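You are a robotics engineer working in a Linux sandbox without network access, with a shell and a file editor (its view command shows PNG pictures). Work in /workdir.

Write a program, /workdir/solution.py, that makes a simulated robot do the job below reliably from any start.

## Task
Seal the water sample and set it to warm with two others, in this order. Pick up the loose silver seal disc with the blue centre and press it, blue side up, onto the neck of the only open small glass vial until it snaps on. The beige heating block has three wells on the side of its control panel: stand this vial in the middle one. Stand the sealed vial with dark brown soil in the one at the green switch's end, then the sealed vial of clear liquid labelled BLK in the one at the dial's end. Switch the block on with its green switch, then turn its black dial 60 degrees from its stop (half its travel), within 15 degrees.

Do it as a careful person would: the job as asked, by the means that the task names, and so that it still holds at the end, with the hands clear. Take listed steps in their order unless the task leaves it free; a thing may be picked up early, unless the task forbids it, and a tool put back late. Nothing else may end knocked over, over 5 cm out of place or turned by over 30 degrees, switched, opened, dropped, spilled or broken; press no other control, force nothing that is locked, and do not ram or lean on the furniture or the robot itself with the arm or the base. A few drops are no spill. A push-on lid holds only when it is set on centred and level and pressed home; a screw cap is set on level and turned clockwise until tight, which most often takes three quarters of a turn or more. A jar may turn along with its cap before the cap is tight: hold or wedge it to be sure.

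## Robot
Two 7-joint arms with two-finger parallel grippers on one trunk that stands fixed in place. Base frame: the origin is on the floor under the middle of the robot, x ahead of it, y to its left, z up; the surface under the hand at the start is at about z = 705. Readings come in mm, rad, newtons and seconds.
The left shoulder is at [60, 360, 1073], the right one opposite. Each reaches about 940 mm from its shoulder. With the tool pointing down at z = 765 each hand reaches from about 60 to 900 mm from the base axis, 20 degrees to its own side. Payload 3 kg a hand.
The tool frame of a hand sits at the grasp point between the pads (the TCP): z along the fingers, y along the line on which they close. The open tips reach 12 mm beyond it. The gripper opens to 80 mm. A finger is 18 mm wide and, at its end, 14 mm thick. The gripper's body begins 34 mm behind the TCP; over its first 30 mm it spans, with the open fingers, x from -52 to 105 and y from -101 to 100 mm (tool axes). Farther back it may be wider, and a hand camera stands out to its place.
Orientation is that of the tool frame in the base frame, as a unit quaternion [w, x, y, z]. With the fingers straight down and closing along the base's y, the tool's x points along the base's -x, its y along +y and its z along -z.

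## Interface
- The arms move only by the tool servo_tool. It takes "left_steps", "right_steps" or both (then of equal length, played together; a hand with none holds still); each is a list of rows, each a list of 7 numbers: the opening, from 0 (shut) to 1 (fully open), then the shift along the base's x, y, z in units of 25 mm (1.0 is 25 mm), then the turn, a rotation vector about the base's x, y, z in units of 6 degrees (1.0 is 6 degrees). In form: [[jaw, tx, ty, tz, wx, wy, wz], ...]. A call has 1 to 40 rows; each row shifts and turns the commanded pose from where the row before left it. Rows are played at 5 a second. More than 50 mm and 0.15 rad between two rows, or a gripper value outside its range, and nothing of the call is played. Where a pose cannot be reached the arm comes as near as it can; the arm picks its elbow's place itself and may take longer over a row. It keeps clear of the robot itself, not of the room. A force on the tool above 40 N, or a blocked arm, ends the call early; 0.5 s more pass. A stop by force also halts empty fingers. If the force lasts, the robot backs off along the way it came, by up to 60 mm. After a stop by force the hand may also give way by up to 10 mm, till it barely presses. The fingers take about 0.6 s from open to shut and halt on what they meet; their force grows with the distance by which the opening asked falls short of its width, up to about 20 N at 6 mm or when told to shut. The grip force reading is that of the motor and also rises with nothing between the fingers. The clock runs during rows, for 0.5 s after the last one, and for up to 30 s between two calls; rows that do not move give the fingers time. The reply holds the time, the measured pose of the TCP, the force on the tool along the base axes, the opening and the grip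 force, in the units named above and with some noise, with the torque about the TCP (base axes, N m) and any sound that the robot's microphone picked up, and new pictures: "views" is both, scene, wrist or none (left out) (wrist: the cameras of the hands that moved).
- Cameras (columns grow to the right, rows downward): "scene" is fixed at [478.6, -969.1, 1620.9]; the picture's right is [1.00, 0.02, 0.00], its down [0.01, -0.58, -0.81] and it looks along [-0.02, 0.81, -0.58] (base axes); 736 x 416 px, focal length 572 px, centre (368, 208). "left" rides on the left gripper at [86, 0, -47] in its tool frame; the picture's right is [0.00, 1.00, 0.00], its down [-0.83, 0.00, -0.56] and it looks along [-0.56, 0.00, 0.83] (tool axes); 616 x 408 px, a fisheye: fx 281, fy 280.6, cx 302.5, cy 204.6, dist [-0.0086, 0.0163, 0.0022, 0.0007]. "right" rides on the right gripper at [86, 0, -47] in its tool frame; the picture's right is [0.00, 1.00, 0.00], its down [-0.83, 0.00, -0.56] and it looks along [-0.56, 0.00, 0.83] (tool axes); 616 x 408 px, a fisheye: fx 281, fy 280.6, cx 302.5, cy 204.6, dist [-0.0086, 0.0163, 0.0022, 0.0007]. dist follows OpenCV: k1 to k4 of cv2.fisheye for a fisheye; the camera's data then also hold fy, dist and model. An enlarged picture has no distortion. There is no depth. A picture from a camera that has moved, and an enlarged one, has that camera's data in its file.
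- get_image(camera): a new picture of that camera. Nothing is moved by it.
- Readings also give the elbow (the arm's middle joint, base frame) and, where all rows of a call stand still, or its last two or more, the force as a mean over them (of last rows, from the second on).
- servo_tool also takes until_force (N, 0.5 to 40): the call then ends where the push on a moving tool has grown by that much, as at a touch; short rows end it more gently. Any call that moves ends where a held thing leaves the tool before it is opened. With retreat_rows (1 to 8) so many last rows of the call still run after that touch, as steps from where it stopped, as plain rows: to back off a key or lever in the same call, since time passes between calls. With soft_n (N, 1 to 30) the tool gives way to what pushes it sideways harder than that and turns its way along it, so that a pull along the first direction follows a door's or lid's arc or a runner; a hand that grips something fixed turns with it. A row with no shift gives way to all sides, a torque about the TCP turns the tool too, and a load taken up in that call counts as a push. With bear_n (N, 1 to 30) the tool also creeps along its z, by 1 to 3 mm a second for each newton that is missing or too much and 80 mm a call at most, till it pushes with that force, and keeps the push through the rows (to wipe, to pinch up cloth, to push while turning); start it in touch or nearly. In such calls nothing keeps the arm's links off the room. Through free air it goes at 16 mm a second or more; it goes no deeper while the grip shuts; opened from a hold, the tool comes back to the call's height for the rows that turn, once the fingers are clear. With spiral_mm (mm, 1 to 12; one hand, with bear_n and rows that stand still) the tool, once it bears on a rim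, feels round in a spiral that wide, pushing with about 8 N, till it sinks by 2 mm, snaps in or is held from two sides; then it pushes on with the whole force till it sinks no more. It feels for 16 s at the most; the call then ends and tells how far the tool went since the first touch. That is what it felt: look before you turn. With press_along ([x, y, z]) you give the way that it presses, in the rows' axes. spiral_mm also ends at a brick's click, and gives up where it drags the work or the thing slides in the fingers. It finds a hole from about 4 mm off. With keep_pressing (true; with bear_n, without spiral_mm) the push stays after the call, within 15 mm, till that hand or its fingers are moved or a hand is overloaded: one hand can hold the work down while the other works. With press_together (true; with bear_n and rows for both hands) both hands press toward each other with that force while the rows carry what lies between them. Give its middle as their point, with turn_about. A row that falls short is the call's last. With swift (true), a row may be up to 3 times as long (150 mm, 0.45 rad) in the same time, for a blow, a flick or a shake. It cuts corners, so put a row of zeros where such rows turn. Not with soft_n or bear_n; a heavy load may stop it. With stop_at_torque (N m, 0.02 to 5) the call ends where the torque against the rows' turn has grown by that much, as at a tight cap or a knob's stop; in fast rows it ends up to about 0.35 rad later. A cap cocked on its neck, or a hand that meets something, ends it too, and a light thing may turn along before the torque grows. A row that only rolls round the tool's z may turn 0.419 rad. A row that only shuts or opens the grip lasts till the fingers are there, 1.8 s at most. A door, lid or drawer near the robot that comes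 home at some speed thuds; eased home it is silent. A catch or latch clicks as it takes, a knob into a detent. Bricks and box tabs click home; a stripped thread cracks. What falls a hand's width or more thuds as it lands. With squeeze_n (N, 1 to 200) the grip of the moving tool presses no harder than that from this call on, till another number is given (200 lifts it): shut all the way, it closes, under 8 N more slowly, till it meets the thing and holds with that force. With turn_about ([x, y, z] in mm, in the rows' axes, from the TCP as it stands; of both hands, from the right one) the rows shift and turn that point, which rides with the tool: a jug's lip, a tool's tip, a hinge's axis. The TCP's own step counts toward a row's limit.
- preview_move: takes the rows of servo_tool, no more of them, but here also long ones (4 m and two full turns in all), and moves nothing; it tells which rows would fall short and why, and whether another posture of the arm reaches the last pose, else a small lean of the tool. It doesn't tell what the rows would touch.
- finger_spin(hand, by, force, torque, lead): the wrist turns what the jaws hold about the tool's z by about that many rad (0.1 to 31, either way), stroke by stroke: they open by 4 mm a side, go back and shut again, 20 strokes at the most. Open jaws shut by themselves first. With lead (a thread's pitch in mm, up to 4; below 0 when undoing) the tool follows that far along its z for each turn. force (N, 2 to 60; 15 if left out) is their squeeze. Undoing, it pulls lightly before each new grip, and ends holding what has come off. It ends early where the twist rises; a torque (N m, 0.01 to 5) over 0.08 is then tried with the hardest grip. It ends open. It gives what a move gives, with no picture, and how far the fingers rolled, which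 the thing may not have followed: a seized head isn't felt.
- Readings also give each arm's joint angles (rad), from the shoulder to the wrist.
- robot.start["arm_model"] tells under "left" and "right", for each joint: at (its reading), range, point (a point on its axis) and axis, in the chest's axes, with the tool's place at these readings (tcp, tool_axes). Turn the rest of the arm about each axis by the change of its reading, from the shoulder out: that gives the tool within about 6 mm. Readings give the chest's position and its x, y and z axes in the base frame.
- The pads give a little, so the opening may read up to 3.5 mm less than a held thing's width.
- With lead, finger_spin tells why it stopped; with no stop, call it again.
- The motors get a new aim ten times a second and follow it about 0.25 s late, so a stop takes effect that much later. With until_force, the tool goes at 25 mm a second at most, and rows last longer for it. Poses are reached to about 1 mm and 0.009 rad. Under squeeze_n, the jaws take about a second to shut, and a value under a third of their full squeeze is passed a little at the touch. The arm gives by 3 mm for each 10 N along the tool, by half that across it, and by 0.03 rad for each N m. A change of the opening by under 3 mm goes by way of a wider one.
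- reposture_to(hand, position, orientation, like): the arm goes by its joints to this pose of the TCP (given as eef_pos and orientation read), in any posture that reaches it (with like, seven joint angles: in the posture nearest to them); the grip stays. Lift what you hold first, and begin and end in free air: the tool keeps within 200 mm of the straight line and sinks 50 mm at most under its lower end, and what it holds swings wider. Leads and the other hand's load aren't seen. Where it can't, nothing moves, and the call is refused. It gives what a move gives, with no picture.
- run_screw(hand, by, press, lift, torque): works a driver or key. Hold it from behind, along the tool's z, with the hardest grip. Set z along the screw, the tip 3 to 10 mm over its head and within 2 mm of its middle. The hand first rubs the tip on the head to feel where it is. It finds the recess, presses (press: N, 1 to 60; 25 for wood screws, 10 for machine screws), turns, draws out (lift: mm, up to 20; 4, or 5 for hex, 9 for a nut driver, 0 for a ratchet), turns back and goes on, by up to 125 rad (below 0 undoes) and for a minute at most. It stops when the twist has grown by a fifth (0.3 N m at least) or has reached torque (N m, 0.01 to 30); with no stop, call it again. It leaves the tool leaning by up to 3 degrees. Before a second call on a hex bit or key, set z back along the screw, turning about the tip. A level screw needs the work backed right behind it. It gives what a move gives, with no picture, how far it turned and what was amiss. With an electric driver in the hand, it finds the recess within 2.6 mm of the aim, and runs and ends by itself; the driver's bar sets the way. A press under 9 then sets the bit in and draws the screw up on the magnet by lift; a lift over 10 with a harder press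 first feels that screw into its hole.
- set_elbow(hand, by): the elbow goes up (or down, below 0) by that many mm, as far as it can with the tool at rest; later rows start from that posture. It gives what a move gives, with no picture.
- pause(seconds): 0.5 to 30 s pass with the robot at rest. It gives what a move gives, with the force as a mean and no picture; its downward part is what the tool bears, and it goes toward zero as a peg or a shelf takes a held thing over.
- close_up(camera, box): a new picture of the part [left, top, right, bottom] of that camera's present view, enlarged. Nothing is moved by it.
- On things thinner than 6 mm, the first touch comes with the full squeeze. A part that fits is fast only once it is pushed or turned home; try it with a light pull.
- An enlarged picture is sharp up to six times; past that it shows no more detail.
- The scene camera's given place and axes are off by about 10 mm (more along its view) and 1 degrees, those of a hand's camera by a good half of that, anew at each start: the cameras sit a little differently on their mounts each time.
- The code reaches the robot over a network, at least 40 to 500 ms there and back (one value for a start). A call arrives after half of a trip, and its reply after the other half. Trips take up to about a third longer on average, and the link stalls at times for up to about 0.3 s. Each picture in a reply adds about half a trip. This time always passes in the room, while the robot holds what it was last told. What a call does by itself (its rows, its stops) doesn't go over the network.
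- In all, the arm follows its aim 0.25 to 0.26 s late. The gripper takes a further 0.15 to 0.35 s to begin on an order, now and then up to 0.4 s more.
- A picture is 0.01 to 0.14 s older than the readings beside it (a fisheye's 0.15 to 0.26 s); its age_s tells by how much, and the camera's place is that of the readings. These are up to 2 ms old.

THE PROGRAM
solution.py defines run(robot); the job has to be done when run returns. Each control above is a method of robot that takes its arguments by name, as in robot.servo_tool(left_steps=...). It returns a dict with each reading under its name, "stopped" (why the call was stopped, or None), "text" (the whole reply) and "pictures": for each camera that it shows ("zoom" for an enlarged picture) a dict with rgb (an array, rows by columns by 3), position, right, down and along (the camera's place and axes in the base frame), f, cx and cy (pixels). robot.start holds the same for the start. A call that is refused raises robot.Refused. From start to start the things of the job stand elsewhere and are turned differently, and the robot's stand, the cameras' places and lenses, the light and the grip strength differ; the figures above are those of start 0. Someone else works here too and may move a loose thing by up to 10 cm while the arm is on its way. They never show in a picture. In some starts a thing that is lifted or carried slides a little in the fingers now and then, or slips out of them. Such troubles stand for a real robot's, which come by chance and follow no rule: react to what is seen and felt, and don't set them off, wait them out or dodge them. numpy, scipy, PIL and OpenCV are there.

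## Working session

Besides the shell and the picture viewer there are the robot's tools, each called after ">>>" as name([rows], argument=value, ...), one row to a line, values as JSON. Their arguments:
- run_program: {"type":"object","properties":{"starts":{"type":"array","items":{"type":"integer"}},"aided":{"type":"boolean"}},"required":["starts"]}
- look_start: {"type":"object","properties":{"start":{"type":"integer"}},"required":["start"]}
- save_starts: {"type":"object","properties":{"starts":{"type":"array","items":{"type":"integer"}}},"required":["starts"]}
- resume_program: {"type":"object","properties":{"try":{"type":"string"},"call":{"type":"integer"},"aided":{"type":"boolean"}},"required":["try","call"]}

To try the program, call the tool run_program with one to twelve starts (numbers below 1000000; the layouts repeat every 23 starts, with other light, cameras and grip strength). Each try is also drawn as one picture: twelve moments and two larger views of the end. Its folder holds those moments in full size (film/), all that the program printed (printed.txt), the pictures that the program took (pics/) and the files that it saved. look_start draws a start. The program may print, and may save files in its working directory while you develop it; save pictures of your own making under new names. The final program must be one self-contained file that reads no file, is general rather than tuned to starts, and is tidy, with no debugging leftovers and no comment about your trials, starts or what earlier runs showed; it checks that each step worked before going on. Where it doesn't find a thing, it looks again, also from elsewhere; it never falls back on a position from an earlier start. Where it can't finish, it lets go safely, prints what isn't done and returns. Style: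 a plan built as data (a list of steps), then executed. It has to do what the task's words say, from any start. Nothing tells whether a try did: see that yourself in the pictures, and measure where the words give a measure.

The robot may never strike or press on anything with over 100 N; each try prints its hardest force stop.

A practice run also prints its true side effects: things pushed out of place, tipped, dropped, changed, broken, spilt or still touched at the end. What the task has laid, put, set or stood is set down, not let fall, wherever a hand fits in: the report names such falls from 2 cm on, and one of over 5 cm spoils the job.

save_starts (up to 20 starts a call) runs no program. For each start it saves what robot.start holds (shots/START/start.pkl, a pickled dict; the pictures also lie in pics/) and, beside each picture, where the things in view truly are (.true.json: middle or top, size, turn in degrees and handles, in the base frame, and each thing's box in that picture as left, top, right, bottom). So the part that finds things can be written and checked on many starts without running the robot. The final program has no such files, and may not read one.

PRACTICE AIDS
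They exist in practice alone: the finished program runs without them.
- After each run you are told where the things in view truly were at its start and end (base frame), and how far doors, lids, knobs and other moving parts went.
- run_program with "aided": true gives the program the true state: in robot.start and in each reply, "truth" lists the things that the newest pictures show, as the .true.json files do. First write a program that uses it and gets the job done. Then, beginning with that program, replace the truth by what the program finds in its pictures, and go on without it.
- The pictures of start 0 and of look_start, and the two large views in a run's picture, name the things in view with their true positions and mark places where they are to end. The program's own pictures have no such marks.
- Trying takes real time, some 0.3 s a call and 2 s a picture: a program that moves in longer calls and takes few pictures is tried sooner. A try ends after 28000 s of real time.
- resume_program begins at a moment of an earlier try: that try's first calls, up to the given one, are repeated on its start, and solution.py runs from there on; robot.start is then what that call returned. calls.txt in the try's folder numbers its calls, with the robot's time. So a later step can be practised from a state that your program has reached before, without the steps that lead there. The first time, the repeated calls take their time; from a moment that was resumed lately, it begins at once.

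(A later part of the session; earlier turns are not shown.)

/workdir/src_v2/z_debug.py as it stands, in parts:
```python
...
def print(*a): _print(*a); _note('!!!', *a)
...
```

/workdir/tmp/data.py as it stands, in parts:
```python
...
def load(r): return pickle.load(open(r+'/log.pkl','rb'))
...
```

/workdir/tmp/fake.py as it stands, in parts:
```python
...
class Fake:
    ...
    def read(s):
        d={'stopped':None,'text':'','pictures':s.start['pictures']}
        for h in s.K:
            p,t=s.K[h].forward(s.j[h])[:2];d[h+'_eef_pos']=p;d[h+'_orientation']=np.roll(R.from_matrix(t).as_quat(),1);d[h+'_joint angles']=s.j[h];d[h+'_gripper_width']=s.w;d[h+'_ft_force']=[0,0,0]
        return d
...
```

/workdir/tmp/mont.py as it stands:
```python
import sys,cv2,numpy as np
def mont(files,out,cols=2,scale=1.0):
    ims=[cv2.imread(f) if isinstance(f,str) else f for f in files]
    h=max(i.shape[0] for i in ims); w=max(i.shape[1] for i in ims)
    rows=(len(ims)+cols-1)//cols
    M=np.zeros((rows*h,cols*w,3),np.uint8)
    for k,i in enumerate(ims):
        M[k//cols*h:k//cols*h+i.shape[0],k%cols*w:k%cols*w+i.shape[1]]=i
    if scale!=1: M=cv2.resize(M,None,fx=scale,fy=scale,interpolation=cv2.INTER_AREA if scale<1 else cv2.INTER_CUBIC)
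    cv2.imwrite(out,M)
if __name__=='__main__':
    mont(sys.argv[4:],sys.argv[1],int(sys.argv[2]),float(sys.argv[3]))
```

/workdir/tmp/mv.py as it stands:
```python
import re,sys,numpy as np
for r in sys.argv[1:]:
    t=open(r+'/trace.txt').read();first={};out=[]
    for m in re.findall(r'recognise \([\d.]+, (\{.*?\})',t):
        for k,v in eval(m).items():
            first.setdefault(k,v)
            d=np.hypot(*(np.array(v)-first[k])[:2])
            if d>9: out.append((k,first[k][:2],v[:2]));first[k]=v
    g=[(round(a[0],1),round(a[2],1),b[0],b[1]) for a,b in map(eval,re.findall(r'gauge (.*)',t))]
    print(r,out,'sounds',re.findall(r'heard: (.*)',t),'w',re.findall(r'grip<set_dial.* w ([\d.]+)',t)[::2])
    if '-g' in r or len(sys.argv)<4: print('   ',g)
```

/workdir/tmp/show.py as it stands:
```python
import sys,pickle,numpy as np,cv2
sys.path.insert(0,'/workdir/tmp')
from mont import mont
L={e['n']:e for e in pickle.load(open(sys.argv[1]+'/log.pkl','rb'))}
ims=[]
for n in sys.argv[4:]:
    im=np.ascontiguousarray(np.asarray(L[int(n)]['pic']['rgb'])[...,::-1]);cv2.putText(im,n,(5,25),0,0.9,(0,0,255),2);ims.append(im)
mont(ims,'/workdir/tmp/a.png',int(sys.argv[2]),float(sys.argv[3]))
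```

```bash
cd /workdir; grep -v "get_image\|settle\|prepare\|swivel\|views_from" runs/029_start52/trace.txt | cut -c1-135 | sed -n '/take_disc/,$p' | grep -v "close_up zoom<dot<confirm" | head -72; grep "passed its" runs/029_start45/trace.txt | cut -c1-200;  python3 tmp/mv.py runs/029* | cut -c1-150
```

```text
28 travel<go<take_disc t59 [ 419.5 -220.   864.9] F [0.4 0.6 0.7] w 38.1 el 96 
    = dot_pose ([420.57, -220.4, 705.19], [0.2, -0.6])
30 travel<take_disc t61 [ 421.4 -219.3  805.9] F [ 0.  -0.1  0.1] w 38.1 el 82 
31 shift<feel<take_disc t65 [ 419.1 -221.5  728.7] F [-0.4 -0.4  0.2] w 38.1 el 65 
    = dot_pose ([420.5, -220.58, 706.48], [0.4, -0.6])
34 shift<feel<take_disc t68 [ 420.5 -220.4  717.4] F [-0.5 -0.7 -0.4] w 38.1 el 60 row 7: TOUCH
    = dot_pose ([420.46, -220.68, 706.45], [0.4, -0.7])
36 grip<shut_on<take_disc t73 [ 420.3 -220.5  717.4] F [0.1 0.8 0.2] w 20.8 el 60 
37 travel<rise<go t75 [ 420.7 -220.5  820.7] F [-1.2  0.4  1.3] w 0.0 el 89 row 8: the held thing left the tool
!!! set the disc on the open vial: a move fell short (stopped in row 8 (left hand): the held thing left the tool; the commanded pose is
38 travel<rise<go t77 [ 420.8 -219.4  858.5] F [-0.5  0.  -0.3] w 0.0 el 99 
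    = recognise (705.8, {'disc': [420.0, -218.0, 707.0], 'water': [476.0, -118.0, 706.0]}, [(0.9, 0.0, -0.09)])
    = best_approach 120
45 travel<go<take_disc t92 [ 420.3 -218.   865.4] F [0.  0.  0.1] w 37.9 el 101 
    = dot_pose ([421.07, -219.15, 705.61], [0.5, -0.4])
47 travel<take_disc t94 [ 421.8 -218.9  806.2] F [-0.4  0.   0.4] w 37.9 el 82 
48 shift<feel<take_disc t98 [ 421.9 -219.2  729.8] F [-0.3 -0.1 -0.8] w 37.9 el 66 
    = dot_pose ([421.01, -219.23, 706.39], [0.4, -0.7])
52 shift<feel<take_disc t102 [ 420.6 -219.5  717.5] F [-0.5 -0.1  0.4] w 37.9 el 62 row 6: TOUCH
    = dot_pose ([421.17, -219.64, 706.57], [0.4, -0.6])
54 grip<shut_on<take_disc t105 [ 420.4 -219.6  717.6] F [-0.5 -0.2 -0.1] w 20.3 el 59 
55 travel<rise<go t108 [ 421.  -218.7  861.3] F [ 0.5 -0.3  0.1] w 20.3 el 97 
    = recognise (705.8, {'soil': [480.0, 49.0, 783.0], 'water': [477.0, -120.0, 706.0]}, [(77.6, 0.04, 0.12)])
62 travel<go<locate_rim t123 [ 529.8 -102.8  839.1] F [-0.5 -0.8  0. ] w 20.3 el 114 
63 close_up zoom<locate_rim<set_disc_on
    = refine_rim [479.95, -119.43, 780.55]
64 travel<locate_rim<set_disc_on t125 [ 483.4 -117.7  820.5] F [-1.3  0.8  0.5] w 16.2 el 113 row 5: the held thing left the tool
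!!! set the disc on the open vial: a move fell short (stopped in row 5 (left hand): the held thing left the tool; the commanded pose is
65 travel<rise<go t127 [ 483.9 -117.7  861.2] F [-1.4  0.6  0.2] w 0.0 el 124 
    = recognise (705.8, {'soil': [479.0, 50.0, 782.0], 'water': [475.0, -118.0, 706.0]}, [(75.8, 0.04, 0.14), (-1.0, 0.0, -0.05)])
72 travel<go<locate_rim t141 [ 420.8 -103.8  839.5] F [-0.9  0.1  0.1] w 0.0 el 148 
73 close_up zoom<locate_rim<set_disc_on
    = refine_rim [479.34, -119.37, 780.71]
74 travel<locate_rim<set_disc_on t143 [ 479.  -118.9  817.5] F [ 0.3 -0.3  0.6] w 0.0 el 122 
75 close_up zoom<locate_rim<set_disc_on
    = refine_rim [479.8, -120.01, 780.71]
    = refine_rim [479.73, -120.33, 780.21]
!!! set the disc on the open vial: the disc is not to be seen in the fingers
76 travel<rise<go t145 [ 479.2 -119.4  860.8] F [ 0.7  0.1 -0.8] w 0.0 el 137 
    = recognise (705.8, {'disc': [557.0, -83.0, 706.0], 'soil': [479.0, 50.0, 782.0], 'water': [474.0, -118.0, 706.0]}, [(75.9, 0.06, 0
    = best_approach 50
83 travel<go<take_disc t156 [557.6 -81.5 865.4] F [ 0.3 -0.2  0.4] w 37.8 el 152 
    = dot_pose ([557.77, -83.33, 707.92], [-0.0, 0.7])
85 travel<take_disc t158 [557.9 -84.  805.2] F [ 0.2 -0.2  0. ] w 37.8 el 134 
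86 shift<feel<take_disc t162 [558.3 -84.8 730.2] F [-0.1 -0.5 -0.7] w 37.8 el 118 
    = dot_pose None
!!! pick up the disc: the disc is no longer where it was
88 travel<rise<go t165 [557.8 -83.9 861.3] F [ 0.5  0.6 -0.3] w 37.8 el 151 
    = recognise (705.8, {'soil': [479.0, 51.0, 781.0], 'water': [478.0, -118.0, 706.0]}, [(79.5, 0.58, 0.28), (75.1, 0.08, 0.15), (79.2
    = recognise (705.8, {'soil': [479.0, 50.0, 782.0], 'blank': [419.0, 209.0, 782.0], 'water': [476.0, -118.0, 706.0]}, [(75.9, 0.0, 0
!!! pick up the disc: the disc is not to be seen
    = recognise (705.8, {'disc': [557.0, -83.0, 706.0], 'soil': [479.0, 50.0, 781.0], 'blank': [419.0, 209.0, 781.0], 'water': [476.0, 
    = best_approach 160
129 travel<go<take_disc t248 [556.8 -83.1 867. ] F [0.2 1.2 0.1] w 37.8 el 76 
    = dot_pose ([556.33, -81.87, 708.44], [-0.3, 0.0])
131 travel<take_disc t250 [556.5 -82.4 805.9] F [0.  0.1 0.8] w 37.8 el 68 
132 shift<feel<take_disc t253 [556.3 -81.6 729. ] F [0.2 0.1 0.4] w 37.8 el 54 
    = dot_pose None
!!! pick up the disc: the disc is no longer where it was
134 travel<rise<go t256 [556.3 -81.5 860.8] F [ 0.3 -0.7 -0.5] w 37.8 el 73 
    = recognise (705.8, {'soil': [479.0, 50.0, 781.0], 'water': [473.0, -120.0, 706.0]}, [(75.4, 0.08, 0.09), (79.4, 0.6, 0.25), (78.8,
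    = recognise (705.8, {'disc': [556.0, -82.0, 707.0], 'soil': [479.0, 50.0, 782.0], 'blank': [419.0, 209.0, 782.0], 'water': [476.0, 
    = best_approach 160
157 travel<go<take_disc t307 [556.4 -81.2 865.6] F [ 0.6  0.3 -0.4] w 37.8 el 44 
    = dot_pose ([556.12, -82.65, 709.28], [-0.2, 0.1])
159 travel<take_disc t309 [555.8 -82.4 806.5] F [ 0.3 -0.1  0.3] w 37.8 el 41 
160 shift<feel<take_disc t313 [555.8 -83.2 728.7] F [ 0.5 -0.4  0.7] w 37.8 el 39 
    = dot_pose None
!!! pick up the disc: the disc is no longer where it was
162 travel<rise<go t316 [556.  -82.7 861.1] F [0.7 0.5 0.2] w 37.8 el 44 
    = recognise (705.8, {'soil': [479.0, 50.0, 782.0], 'water': [476.0, -118.0, 706.0]}, [(75.8, 0.1, 0.1), (79.1, 0.6, 0.26), (79.0, 0
    = recognise (705.8, {'disc': [557.0, -83.0, 705.0], 'soil': [479.0, 50.0, 782.0], 'blank': [420.0, 209.0, 782.0], 'water': [476.0, 
229 shift<feel<switch_on t372 [682.5 205.  758.2] F [-1.8 -0.2  1. ] w 37.5 el 219 row 16: the force on the tool passed its limit at 40 N (the readings are from after the stop) heard: click
runs/029_start42 [] sounds ['snap', 'click', 'click'] w ['17.2', '16.8']
runs/029_start43 [] sounds ['snap', 'click', 'click'] w ['17.7', '16.9']
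runs/029_start44 [] sounds ['snap', 'click', 'click'] w ['17.6', '17.2']
runs/029_start45 [] sounds ['snap', 'click', 'click'] w ['17.5', '17.3']
runs/029_start46 [] sounds ['snap', 'click', 'click'] w ['17.2', '17.0']
runs/029_start47 [] sounds ['snap', 'click', 'click'] w ['17.2', '16.6']
runs/029_start48 [] sounds ['snap', 'click', 'click'] w ['17.5', '16.7']
runs/029_start49 [] sounds ['snap', 'click', 'click'] w ['17.4', '16.7']
runs/029_start50 [] sounds ['snap', 'click', 'click'] w ['17.1', '16.5']
runs/029_start51 [] sounds ['snap', 'click', 'click'] w ['17.5', '16.9']
runs/029_start52 [('disc', [419.0, -221.0], [557.0, -83.0])] sounds [] w []
runs/029_start53 [] sounds ['snap', 'click', 'click'] w ['17.1', '16.7']
```

```bash
cd /workdir; python3 tmp/show.py runs/029_start52 4 0.7 63 84 87 133 130 161 80 82
```

```text
(no output)
```

View /workdir/tmp/a.png

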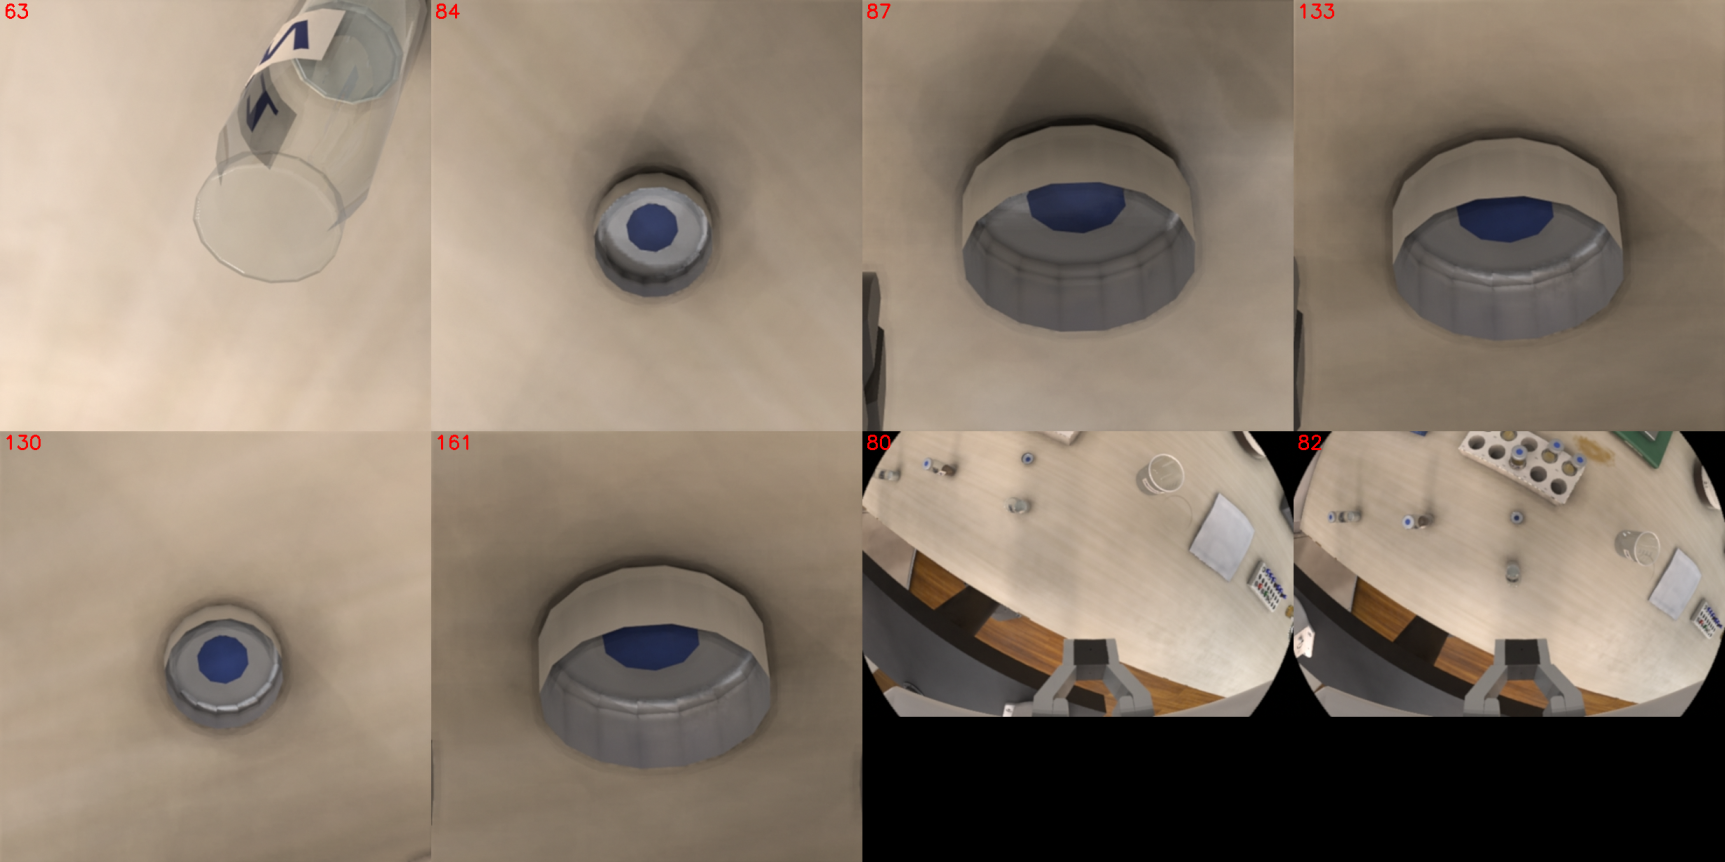

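```bash
cd /workdir; cat > tmp/mv2.py <<'E'
import re,sys,numpy as np,json,glob
def layout(n):
    T={}
    for f in glob.glob(f'/workdir/shots/{n}/pics/*.true.json'):
        for t in json.load(open(f))['things']: T[t['name']]=t
    w=np.array(T['uncrimped water vial']['centre'][:2])
    return dict(water=w,disc=w+(-60,-100),soil=w+(0,170),blank=np.array(T['blank headspace vial']['centre'][:2]))
for r in sys.argv[1:]:
    t=open(r+'/trace.txt').read();P=layout(int(r.split('start')[1])%23);out=[]
    R=re.findall(r'recognise \([\d.]+, (\{.*?\})',t)
    for i,m in enumerate(R):
        for k,v in eval(m).items():
            if np.hypot(*(np.array(v[:2])-P[k]))>9: out.append((i,k,P[k].tolist(),v[:2]));P[k]=np.array(v[:2])
    if out or len(R)!=5: print(r,len(R),out)
E
python3 tmp/mv2.py runs/02[5679]*; grep "recognise" runs/029_start45/trace.txt | cut -c1-420 | sed -n '3,9p'
```

```text
runs/025_start26 4 []
runs/026_start28 7 []
runs/026_start31 8 []
runs/029_start52 16 [(5, 'disc', [420.0, -220.0], [557.0, -83.0])]
    = recognise (704.9, {'soil': [380.0, 150.0, 781.0], 'water': [380.0, -20.0, 781.0]}, [(76.2, 0.04, 0.14), (76.4, 0.0, -0.09)])
    = recognise (704.9, {'soil': [381.0, 150.0, 781.0], 'blank': [474.0, 245.0, 781.0]}, [(80.3, 0.0, 9), (76.3, 0.0, 0.09), (76.4, 0.02, -0.1), (80.1, 1.0, 0.15), (80.2, 1.0, 0.16), (80.1, 0.35, 9), (80.3, 0.75, 0.05)])
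    = recognise (704.9, {'blank': [474.0, 245.0, 781.0]}, [(76.3, 0.0, -0.1), (80.4, 0.96, 0.13), (80.5, 1.0, 0.07), (80.6, 1.0, 0.05), (80.6, 0.98, 0.05), (80.8, 0.96, 0.05)])
```

```bash
cd /workdir; cat build.sh; wc -l src/*.py; cat src/c_job.py
```

```text
cd /workdir; if [ "$1" = final ]; then cat src/a_vision.py src/b_arm.py src/c_job.py > solution.py; else cat src/a_vision.py src/b_arm.py src/c_job.py src/z_debug.py > solution.py; fi; python3 -c "import solution" && wc -l solution.py
  481 src/a_vision.py
  228 src/b_arm.py
  537 src/c_job.py
   19 src/x1.py
   53 src/z_debug.py
 1318 total


# Poses (x, y, z, yaw, tilt) that show the whole bench from many sides.
SURVEY = [(470, 190, 990, 180, 19), (490, -100, 990, 180, 19), (440, -150, 900, 135, 0),
          (420, -90, 960, 95, 32), (440, 130, 940, 70, 5), (370, 40, 990, 15, 19)]
BENCH_MIDDLE = np.mean(SURVEY, axis=0)[:3]
LOOKING_ROUND = [(-85, 95, 0), (-95, -95, 0), (10, 0, 0)]
BLOCK_VIEWS = [(690, 100, 975, 10, 32), (650, 170, 990, 10, 38), (660, 40, 990, 5, 38)]
READY, PARKED = (480, 130, 1030), (380, -500, 1080)
ELBOW_INWARD = (2.2, 0.7, -1.85, 2.3, 0.75, 1.2, -0.05)
VIAL_TILT, VIAL_GRIP, VIAL_OPENING, DISC_OPENING, PANEL_TILT = 40.0, 62.0, 44.0, 38.0, 35.0
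DISC_SQUEEZE, DIAL_SQUEEZE, FULL_SQUEEZE = 5.0, 7.5, 200.0
FINGERTIP, CLEAR_HEIGHT = 12.0, 125.0

# Points on the lower side of the open hand, in the tool frame.
HAND = np.array([(x, y, z) for x, z in ((19, -34), (-19, -34), (-25, -67), (-30, -100)) for y in range(-102, 103, 12)]
                + [(x, y, z) for x, z in ((-52, -46), (-52, -81), (-36, -46)) for y in (-12, 12)]
                + [(x, y, z) for x, z in ((45, -36), (70, -35), (93, -34), (109, -57)) for y in (-30, -10, 10, 30)]
                + [(x, side * y, z) for x in (-9, 9) for side in (-1, 1) for y, z in ((35, 12), (35, -2), (48, -22))],
                float)


class Job:
    """What is known of the bench, and the steps of the job."""

    def __init__(self, robot):
        self.robot = robot
        self.arm = Arm(robot, "left")
        self.eye = Eye(self.arm)
        self.bench = BENCH_GUESS
        self.scene = None
        self.places = {}
        self.capped, self.in_block = False, []
        self.mouth, self.heading = None, 0.0
        self.held = None
        self.attempt = 0

    # ---------------------------------------------------------------- moving and looking

    def above(self, place, height):
        return np.array([place[0], place[1], self.bench + height])

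    def rise(self):
        """Lift the hand, and what it holds, over everything that stands on the bench."""
        pose = self.arm.pose
        height = self.bench + CLEAR_HEIGHT + (VIAL_GRIP if self.held and self.held["name"] != "disc" else 30)
        if pose[2] < height - 5:
            self.arm.travel((*pose[:2], height, *pose[3:]), pace=20)

    def go(self, *stops, then=(), pace=32.0):
        """Go over the bench by way of the stops, in a posture that also suits the poses that come `then`."""
        self.rise()
        self.arm.prepare(*stops, *then)
        self.arm.travel(*stops, pace=pace)

    def views_from(self, poses):
        views = []
        for index, pose in enumerate(poses):
            self.go(pose, then=poses[index + 1:index + 3])
            views.append(self.eye.look())
        self.eye.white = np.median([view.white for view in views], axis=0)
        return views

    def survey_poses(self):
        offset = np.array([(0, 0, 0), (-35, 30, 20), (35, -30, -20), (0, 0, 40)][self.attempt % 4] + (0, 0))
        return [pose + offset for pose in SURVEY]

    def survey(self):
        views = self.views_from(self.survey_poses())
        if calibrate(views, self.eye.mount) > 0.6:
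            self.eye.mount[:] = 0
            raise Setback("the views of the bench do not agree")
        scene = Scene(views, self.bench)
        tops = [dot[2] for dot in scene.dots if dot[2] > self.bench + 50 and scene.hemmed_in(dot) < 0.25]
        if not tops:
            raise Setback("no sealed vial stands free on the bench")
        self.bench = float(np.median(tops)) - SEALED_TOP
        self.places = {}
        self.recognise(Scene(views, self.bench), BENCH_MIDDLE, 340)
        missing = {"disc", "water", "soil", "blank"} - set(self.places)
        if missing and self.attempt < 2:
            raise Setback("not found: " + ", ".join(sorted(missing)))

    def recognise(self, scene, centre, half_size):
        """Note where the scene shows the things of the job. Gives the names of those that it shows."""
        self.scene = scene
        lying = [dot for dot in scene.dots if abs(dot[2] - self.bench - DOT_RISE) < 5 and scene.hemmed_in(dot) < 0.6]
        standing = [(dot, scene.brownness(dot)) for dot in scene.dots
                    if scene.hemmed_in(dot) + abs(dot[2] - self.bench - SEALED_TOP) / 6 < 0.75]
        unsure = [dot for dot, brown in standing if brown is None]
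        standing = sorted((pair for pair in standing if pair[1] is not None), key=lambda pair: pair[1])
        clear = [dot for dot, brown in standing if brown < -0.02]
        choices = {"soil": [dot for dot, brown in standing[::-1] if brown >= -0.02], "blank": clear, "water": clear}
        for name in set(choices) & set(self.places):
            choices[name] = choices[name] + [dot for dot in unsure if apart(dot, self.places[name]) < 12]
        if not self.capped:
            choices.update(disc=lying, water=scene.open_vials(centre, half_size))
        wanted = [name for name in choices if name not in self.in_block and not (self.held and self.held["name"] == name)]
        pairs = [(apart(place, self.places[name]) + 40 * rank * (name == "water" and not self.capped)
                  if name in self.places else 150 + rank, name, place)
                 for name in wanted for rank, place in enumerate(choices[name])]
        found = {}
        for cost, name, place in sorted(pairs, key=lambda pair: pair[0]):
            if name not in found and cost < 190 and all(apart(place, other) > 15 for other in found.values()):
                found[name] = place
        self.places.update(found)
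        return set(found)

    def find(self, name):
        """Look round the place where a thing was last seen and, failing that, over the whole bench."""
        if name in self.places:
            centre = self.above(np.clip(self.places[name][:2], (360, -190), (600, 220)), 250)
            for yaw in (30, 60, 90, 120):
                poses = [(*(centre + rotation_z(np.radians(yaw)) @ offset), yaw, 19) for offset in LOOKING_ROUND]
                if self.arm.foresee(*poses)[0] < 1:
                    break
            if name in self.recognise(Scene(self.views_from(poses), self.bench), self.places[name], 140):
                return self.places[name]
            del self.places[name]
        if name in self.recognise(Scene(self.views_from(self.survey_poses()), self.bench), BENCH_MIDDLE, 340):
            return self.places[name]
        raise Setback(f"the {name} is not to be seen")

    def find_block(self):
        view = self.views_from([BLOCK_VIEWS[self.attempt % len(BLOCK_VIEWS)]])[0]
        found = find_wells(view, self.bench)
        if found is None or green_spot(view, found[0] + rotation_z(found[1]) @ SWITCH, found[1]) is None:
            raise Setback("the heating block is not to be seen")
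        self.mouth, self.heading = found
        self.go((*self.on_block((-45, 0, 85)), self.block_yaw, VIAL_TILT), then=[self.staging(WELLS[0])])
        found = refine_wells([self.eye.zoom(self.on_block(WELLS.mean(0)), 75)], self.mouth, self.heading)
        self.arm.travel(self.staging(WELLS[0]))
        if found is None:
            raise Setback("the wells are not clear to see")
        self.mouth, self.heading = found

    def on_block(self, offset):
        return self.mouth + rotation_z(self.heading) @ np.asarray(offset, float)

    @property
    def block_yaw(self):
        return float(np.degrees(self.heading))

    # ---------------------------------------------------------------- taking things up

    def best_approach(self, name, grasp, tilt, preferred):
        """Poses over and at a grasp, with the yaw that leaves the hand most room and that the arm can follow."""
        step, levels = 4.0, np.arange(35.0, 130, 15)
        grid = level_grid(self.above(grasp, 0), 160, step)
        away = np.linalg.norm(grid[..., :2] - grasp[:2], axis=-1) > 28
        free = [~(self.scene.blocked(grid + level * UP) & away) for level in levels]
        room = step * np.minimum([cv2.distanceTransform(mask.astype(np.uint8), cv2.DIST_L2, 3) for mask in free], 5)
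        vials = [place for other, place in self.places.items() if other not in (name, "disc", *self.in_block)]
        vials += [dot for dot in self.scene.dots if dot[2] > self.bench + 50 and apart(dot, self.places[name]) > 20]

        def merit(yaw):
            points = grasp + HAND @ attitude(yaw, tilt).T
            low = points[points[:, 2] < self.bench + SEALED_TOP + 12]
            from_vials = min([np.linalg.norm(low[:, :2] - vial[:2], axis=1).min() - VIAL_RADIUS for vial in vials] + [25])
            i, j = np.clip(np.rint((points - grid[0, 0])[:, :2] / step).astype(int), 0, len(grid) - 1).T
            level = np.clip(np.searchsorted(levels, points[:, 2] - self.bench) - 1, 0, len(levels) - 1)
            from_rest = room[level, i, j]
            return 2 * from_vials + 0.5 * from_rest.min() + 2 * from_rest.mean() - 0.08 * abs(yaw - preferred)

        choices = []
        for yaw in sorted(range(-20, 211, 10), key=merit, reverse=True):
            poses = (*self.above(grasp, CLEAR_HEIGHT + 35), yaw, tilt), (*grasp, yaw, tilt)
            strain = self.arm.foresee(*poses)[0]
            choices.append((merit(yaw) - 40 * max(strain - 1, 0), strain, poses))
            if strain <= 1:
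                break
        _, strain, poses = max(choices, key=lambda choice: choice[0])
        if strain > 1.7:
            raise Setback(f"the arm cannot take the {name} where it is")
        return poses

    def confirm(self, name, dot, radius, slack):
        """Look closely at a thing's dot, which is to be level and within `slack` of where it was."""
        seen = self.eye.dot(dot, radius)
        if seen is None or apart(seen[0], dot) > slack or abs(seen[0][2] - dot[2]) > 6 or seen[1][2] < 0.97:
            raise Setback(f"the {name} is no longer where it was")
        self.places[name] = seen[0]
        return seen

    def lost_hold(self):
        """If what was held has left the fingers: note to look for it under the hand, and give the step to redo."""
        if self.held is None or self.arm.width > 15:
            return None
        name, self.held = self.held["name"], None
        self.places[name] = self.arm.position
        return Job.take_disc if name == "disc" else Job.take_vial

    def gauge(self):
        """Measure how the held thing sits in the fingers now: its dot and its axis, in the tool frame."""
        arm, held = self.arm, self.held
        for radius in (14, 40) if arm.width > 15 else ():
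            seen = self.eye.dot(arm.position + arm.axes @ held["dot"], radius, arm.axes @ held["axis"])
            if seen is not None:
                held["dot"], held["axis"] = (seen[0] - arm.position) @ arm.axes, seen[1] @ arm.axes
                return
        raise Setback(f"the {held['name']} is not to be seen in the fingers")

    def shut_on(self, name, dot, normal, widths, squeeze):
        arm = self.arm
        arm.grip(0, squeeze_n=squeeze)
        if not widths[0] < arm.width < widths[1]:
            arm.grip(VIAL_OPENING)
            raise Setback(f"the fingers did not close on the {name}")
        self.held = {"name": name, "dot": (dot - arm.position) @ arm.axes, "axis": normal @ arm.axes,
                     "skew": (normal - UP) @ arm.axes, "from": arm.pose}

    def take_disc(self):
        arm = self.arm
        dot = self.above(self.find("disc"), DOT_RISE)
        over, grasp = self.best_approach("disc", self.above(dot, FINGERTIP), 0, 110)
        arm.opening = DISC_OPENING
        self.go(over, then=[grasp])
        dot = self.above(self.confirm("disc", dot, 30, 10)[0], DOT_RISE)
        arm.travel((*self.above(dot, 100), *grasp[3:]))
        if arm.feel(self.above(dot, FINGERTIP + 12) - arm.position, 4, 5):
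            raise Setback("the hand met something on its way to the disc")
        dot = self.confirm("disc", dot, 16, 6)[0]
        arm.settle(dot + (FINGERTIP + 5) * UP, tolerance=0.6)
        if not arm.feel(-12 * UP, pace=1.5):
            raise Setback("the fingertips did not meet the bench")
        self.shut_on("disc", *self.confirm("disc", dot, 14, 4), (17, 24), DISC_SQUEEZE)

    def take_vial(self, name):
        arm = self.arm
        dot = self.above(self.find(name), SEALED_TOP)
        over, grasp = self.best_approach(name, self.above(dot, VIAL_GRIP), VIAL_TILT, 50)
        arm.opening = VIAL_OPENING
        self.go(over, then=[grasp])
        dot = self.confirm(name, dot, 25, 10)[0]
        arm.travel((*(dot + 36 * UP), *grasp[3:]), pace=15)
        dot = self.confirm(name, dot, 16, 6)[0]
        grasp = dot - (SEALED_TOP - VIAL_GRIP) * UP
        if arm.feel(grasp - arm.position, 4, 5):
            raise Setback(f"the hand met something on its way to the {name} vial")
        arm.settle(grasp, tolerance=0.6)
        self.shut_on(name, *self.confirm(name, dot, 14, 4), (19, 25), FULL_SQUEEZE)
        if name == "water" and self.last_sound() == "pop":
            self.let_go()
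            raise Setback("the disc has come loose", Job.press_disc)

    def lift_vial(self):
        """Lift the vial. If it has slid far down the fingers, set it down to take it anew."""
        grasped = self.held["dot"]
        self.rise()
        self.gauge()
        if np.linalg.norm(self.held["dot"] - grasped) > 11 and self.attempt < 3:
            self.let_go()
            raise Setback("it has slid in the fingers", Job.take_vial)

    # ---------------------------------------------------------------- sealing

    def last_sound(self):
        return next((sound for sound in reversed(self.arm.sounds) if sound in ("snap", "pop")), None)

    def locate_rim(self):
        """Look at the open vial from two sides, ending straight over it."""
        arm = self.arm
        yaw = self.held["from"][3] + (0, 0, -35, 35)[self.attempt % 4]
        rim = self.above(self.places["water"], RIM_TOP)
        aside = attitude(yaw, 0) @ (-10, 55, 0)
        aside *= np.sign(aside @ (BENCH_MIDDLE - rim) + 1e-6)
        self.go((*(rim + aside + 58 * UP), yaw, 0), then=[(*rim, yaw, 0)])
        first = self.eye.zoom(rim, 26)
        rim = find_rim(first, rim, 13)
        if rim is None:
            return None
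        arm.travel((*(rim + 38 * UP), yaw, 0), pace=20)
        second = self.eye.zoom(rim, 18)
        again = find_rim(second, rim, 5)
        if again is None or apart(rim, again) > 3:
            return None
        return refine_rim([first, second], (rim + again) / 2, 3.0, 0.35)

    def set_disc_on(self):
        """Set the disc lightly on the open vial and open the fingers."""
        arm = self.arm
        rim = self.locate_rim() if "water" in self.places and self.attempt == 0 else None
        if rim is None:
            self.find("water")
            rim = self.locate_rim()
        if rim is None:
            raise Setback("the open vial is not where it was")
        self.places["water"] = rim
        self.gauge()
        lean = np.cross(arm.axes @ (self.held["axis"] - self.held["skew"]), UP)
        if np.linalg.norm(lean) > 0.05:
            arm.shift(turn=lean)
        arm.settle(rim + (DOT_RISE + 6) * UP, self.held["dot"], 0.4)
        self.gauge()
        arm.settle(rim + (DOT_RISE + 6) * UP, self.held["dot"], 0.6)
        if not arm.feel(-10 * UP, 2.0, 1.0):
            raise Setback("the disc did not meet the vial")
        arm.grip(28)
        self.held, self.capped = None, True
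        del self.places["disc"]

    def disc_on_vial(self):
        """The disc's dot, seen from straight over the vial."""
        arm, rim = self.arm, self.above(self.places["water"], RIM_TOP)
        arm.travel((*arm.position[:2], rim[2] + 36, arm.pose[3], 0), (*(rim + 36 * UP), arm.pose[3], 0), pace=10)
        seen = self.eye.dot(rim + DOT_RISE * UP) or self.eye.dot(rim + DOT_RISE * UP, 25)
        if seen is None:
            self.capped = False
            self.places["disc"] = rim
            raise Setback("the disc is not on the vial", Job.take_disc)
        return seen

    def press_disc(self):
        """Press on the disc's middle with the shut fingertips. If it is off centre, take it up again."""
        arm = self.arm
        dot, normal = self.disc_on_vial()
        if self.last_sound() == "snap":
            return
        if apart(dot, self.places["water"]) < 3 and self.attempt % 3 < 2:
            arm.grip(0, squeeze_n=FULL_SQUEEZE)
            arm.settle(dot + (FINGERTIP + 7) * UP, tolerance=0.6)
            arm.feel(-14 * UP, 9 + 3 * (self.attempt % 3), 0.8)
            arm.shift(12 * UP, pace=3)
            arm.opening = DISC_OPENING
            self.disc_on_vial()
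            if self.last_sound() != "snap":
                raise Setback("the disc has not snapped on")
            return
        arm.grip(DISC_OPENING)
        arm.settle(dot + (FINGERTIP - DOT_RISE) * UP, tolerance=0.6)
        self.shut_on("disc", dot, normal, (17, 24), DISC_SQUEEZE)
        self.capped = False
        raise Setback("the disc has to be set on anew", Job.set_disc_on)

    # ---------------------------------------------------------------- the heating block

    def staging(self, well):
        return (*self.on_block(well + (-110, 0, 25 + VIAL_GRIP)), self.block_yaw + 10, VIAL_TILT)

    def upright_vial(self):
        """Gauge the held vial and tilt the hand so that it hangs upright. Gives its foot in the tool frame."""
        arm = self.arm
        for _ in range(3):
            self.gauge()
            axis = unit((self.held["axis"] - self.held["skew"]) * (1, 0, 1))
            error = np.arcsin(np.cross(arm.axes @ axis, UP) @ arm.axes[:, 1])
            if abs(error) > 0.5:
                raise Setback("the vial has turned too far in the fingers")
            if abs(error) < 0.015:
                break
            arm.shift(turn=error * arm.axes[:, 1])
        return self.held["dot"] - SEALED_TOP * axis

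    def lower_into(self, mouth, foot):
        """Lower the held vial into a well, feeling round if it meets the edge."""
        arm = self.arm
        offsets = np.r_[np.zeros((1, 3)), level_circle(np.zeros(3), 1.4, 5), level_circle(np.zeros(3), 2.8, 8)]

        def depth():
            return mouth[2] - (arm.position + arm.axes @ foot)[2]

        for offset in offsets:
            arm.settle(mouth + offset + 3.5 * UP, foot, 0.45)
            arm.feel(-(WELL_DEPTH + 9) * UP, pace=3.0)
            if 6 < depth() < WELL_DEPTH - 3.5:
                arm.feel(-(WELL_DEPTH + 5 - depth()) * UP, 8, 2.0, soft_n=2)
            if depth() >= WELL_DEPTH - 3.5:
                return
            arm.shift((max(depth(), 0) + 6) * UP)
            foot = self.upright_vial()
        raise Setback("the vial does not go into its well")

    def stand_vial(self, well, swing):
        """Stand the held vial in a well, the hand swung so that its fingers pass the vial in the middle."""
        arm, yaw = self.arm, self.block_yaw + swing
        self.go(self.staging(well))
        foot = self.upright_vial()
        tilt = arm.pose[4]
        hover = self.on_block(well) + 20 * UP - attitude(yaw, tilt) @ foot
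        self.go((*arm.position[:2], max(hover[2], arm.position[2]), yaw, tilt), (*hover, yaw, tilt), pace=20,
                then=[(*(hover - (20 + WELL_DEPTH) * UP), yaw, tilt), self.staging(well)])
        found = refine_wells([self.eye.zoom(self.on_block(WELLS[3]), 70)], self.mouth, self.heading, WELLS[3:],
                             shift_only=True)
        if found is None:
            raise Setback("the wells are not clear to see")
        self.lower_into(found[0] + rotation_z(self.heading) @ well, self.upright_vial())
        arm.grip(2 * VIAL_RADIUS + 5.5)
        self.in_block.append(self.held["name"])
        self.held = None
        arm.shift(-30 * arm.axes[:, 2] + 8 * UP, pace=6)
        arm.shift(25 * UP, rest=1)

    def check_well(self, well):
        """See that a vial stands in the well, on its floor."""
        arm, top = self.arm, self.on_block(well) + (SEALED_TOP - WELL_DEPTH) * UP
        if self.attempt:
            arm.travel((*self.on_block(well + (-40, 12 * (-1) ** self.attempt, 90)), self.block_yaw, 30), pace=20)
        seen = self.eye.dot(top)
        arm.travel(self.staging(well))
        if seen is None or apart(seen[0], top) > 7 or abs(seen[0][2] - top[2]) > 5:
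            if self.attempt % 3 < 2:
                raise Setback("the vial is not to be seen in its well")
            self.in_block.pop()
            raise Setback("the vial is not in its well", Job.take_vial)

    def face_panel(self, control):
        """Hold the hand before and over a control, where the camera sees it."""
        pose = (*self.on_block(control + (-44, 0, 65)), self.block_yaw, PANEL_TILT)
        over = (*pose[:2], self.bench + CLEAR_HEIGHT + 35, *pose[3:])
        if apart(self.arm.position, pose) > 30:
            self.go(over, then=[pose, (*self.on_block(control), *pose[3:])], pace=22)
        self.arm.travel(pose, pace=22)

    def is_on(self):
        return display_lit(self.eye.look(), self.on_block(DISPLAY), self.heading)

    def switch_on(self):
        """Press the upper half of the rocker with the edge of one fingertip."""
        arm = self.arm
        inward = rotation_z(self.heading) @ PANEL_IN
        arm.opening = DISC_OPENING
        self.face_panel(SWITCH)
        if self.is_on():
            return
        if green_spot(self.eye.zoom(self.on_block(SWITCH), 30), self.on_block(SWITCH), self.heading) is None:
            raise Setback("the green switch is not to be seen")
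        upper_half = self.on_block(SWITCH + (5 + (0, 2, -1.5, 3)[self.attempt % 4]) * PANEL_UP)
        arm.settle(upper_half - 12 * inward, (8, -DISC_OPENING / 2 - 6, FINGERTIP), 0.6)
        arm.feel(20 * inward, 7 + 2 * self.attempt, 1.0)
        arm.shift(-15 * inward)
        self.face_panel(SWITCH)
        if not self.is_on():
            raise Setback("the display has not lit up")

    def read_dial(self):
        dial = self.on_block(DIAL)
        for aside in (0, 15, -15):
            self.face_panel(DIAL + (0, aside, 0))
            angle = pointer_angle(self.eye.zoom(self.on_block(DIAL - 15 * PANEL_IN), 26), dial, self.heading)
            if angle is not None and abs(angle) < np.radians(70):
                return angle
        raise Setback("the dial's pointer is not to be seen")

    def set_dial(self):
        """Turn the pointer, in short strokes, to straight up: the middle of its travel."""
        arm = self.arm
        inward = rotation_z(self.heading) @ PANEL_IN
        arm.opening = DISC_OPENING
        for _ in range(3):
            remaining = -self.read_dial()
            if abs(remaining) < np.radians(5):
                return
            strokes = int(abs(remaining) / np.radians(33)) + 1
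            stroke = remaining / strokes * inward
            grasp = self.on_block(DIAL) - 20.5 * inward
            arm.shift(turn=-stroke / 2)
            arm.settle(grasp - 21 * inward, tolerance=0.6)
            arm.feel(21 * inward, 4)
            arm.settle(grasp, tolerance=1.0)
            for count in range(strokes):
                if count:
                    arm.shift(turn=-stroke)
                arm.grip(0, squeeze_n=DIAL_SQUEEZE)
                if 14 < arm.width < 28:
                    arm.shift(turn=stroke)
                arm.grip(DISC_OPENING)
            arm.shift(-26 * inward)
            arm.shift(turn=-stroke / 2)
        raise Setback("the dial does not come to its middle")

    # ---------------------------------------------------------------- beginning and end

    def make_room(self):
        other = Arm(self.robot, "right")
        other.travel((*PARKED, *other.pose[3:]))
        self.arm.reposture(READY, attitude(180, 0), ELBOW_INWARD)

    def let_go(self):
        """Set down what is held where it was taken up, and open the fingers."""
        arm = self.arm
        if self.held and arm.width > 15 and np.linalg.norm(arm.position - self.held["from"][:3]) > 3:
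            origin = self.held["from"]
            self.go((*self.above(origin, CLEAR_HEIGHT + VIAL_GRIP), *origin[3:]), then=[origin])
            arm.feel(origin[:3] - 10 * UP - arm.position)
        arm.grip(VIAL_OPENING)
        self.held = None

    def withdraw(self):
        self.go((*READY, 30, 19))


def stand_in_well(name, words, well, swing):
    return [(f"pick up {words[0]}", Job.take_vial, {"name": name}),
            (f"lift {words[0]}", Job.lift_vial, {}),
            (f"stand {words[0]} in {words[1]}", Job.stand_vial, {"well": well, "swing": swing}),
            (f"check {words[1]}", Job.check_well, {"well": well})]


# What is to be done: the step in words, how it is done and with what.
PLAN = [
    ("move the arms to their places", Job.make_room, {}),
    ("find the disc and the vials", Job.survey, {}),
    ("find the heating block", Job.find_block, {}),
    ("pick up the disc", Job.take_disc, {}),
    ("set the disc on the open vial", Job.set_disc_on, {}),
    ("press the disc until it snaps on", Job.press_disc, {}),
    *stand_in_well("water", ("the water vial", "the middle well"), WELLS[0], 0),
    *stand_in_well("soil", ("the soil vial", "the well at the switch's end"), WELLS[1], -10),
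    *stand_in_well("blank", ("the BLK vial", "the well at the dial's end"), WELLS[2], 12),
    ("switch the block on", Job.switch_on, {}),
    ("turn the dial by 60 degrees", Job.set_dial, {}),
    ("take the hand clear", Job.withdraw, {}),
]
ATTEMPTS = 7


def run(robot):
    job, index, setbacks = Job(robot), 0, [0] * len(PLAN)
    while index < len(PLAN) and max(setbacks) < ATTEMPTS:
        words, action, details = PLAN[index]
        job.attempt = setbacks[index]
        try:
            action(job, **details)
            index += 1
        except (Setback, robot.Refused) as trouble:
            print(f"{words}: {trouble}")
            setbacks[index] += 1
            redo = job.lost_hold() or getattr(trouble, "redo", None) or action
            while PLAN[index][1] is not redo:
                index -= 1
    if index < len(PLAN):
        for action in (job.let_go, job.withdraw):
            try:
                action()
            except (Setback, robot.Refused) as trouble:
                print(trouble)
        print("Not done: " + "; ".join(words for words, _, _ in PLAN[index:]))
```

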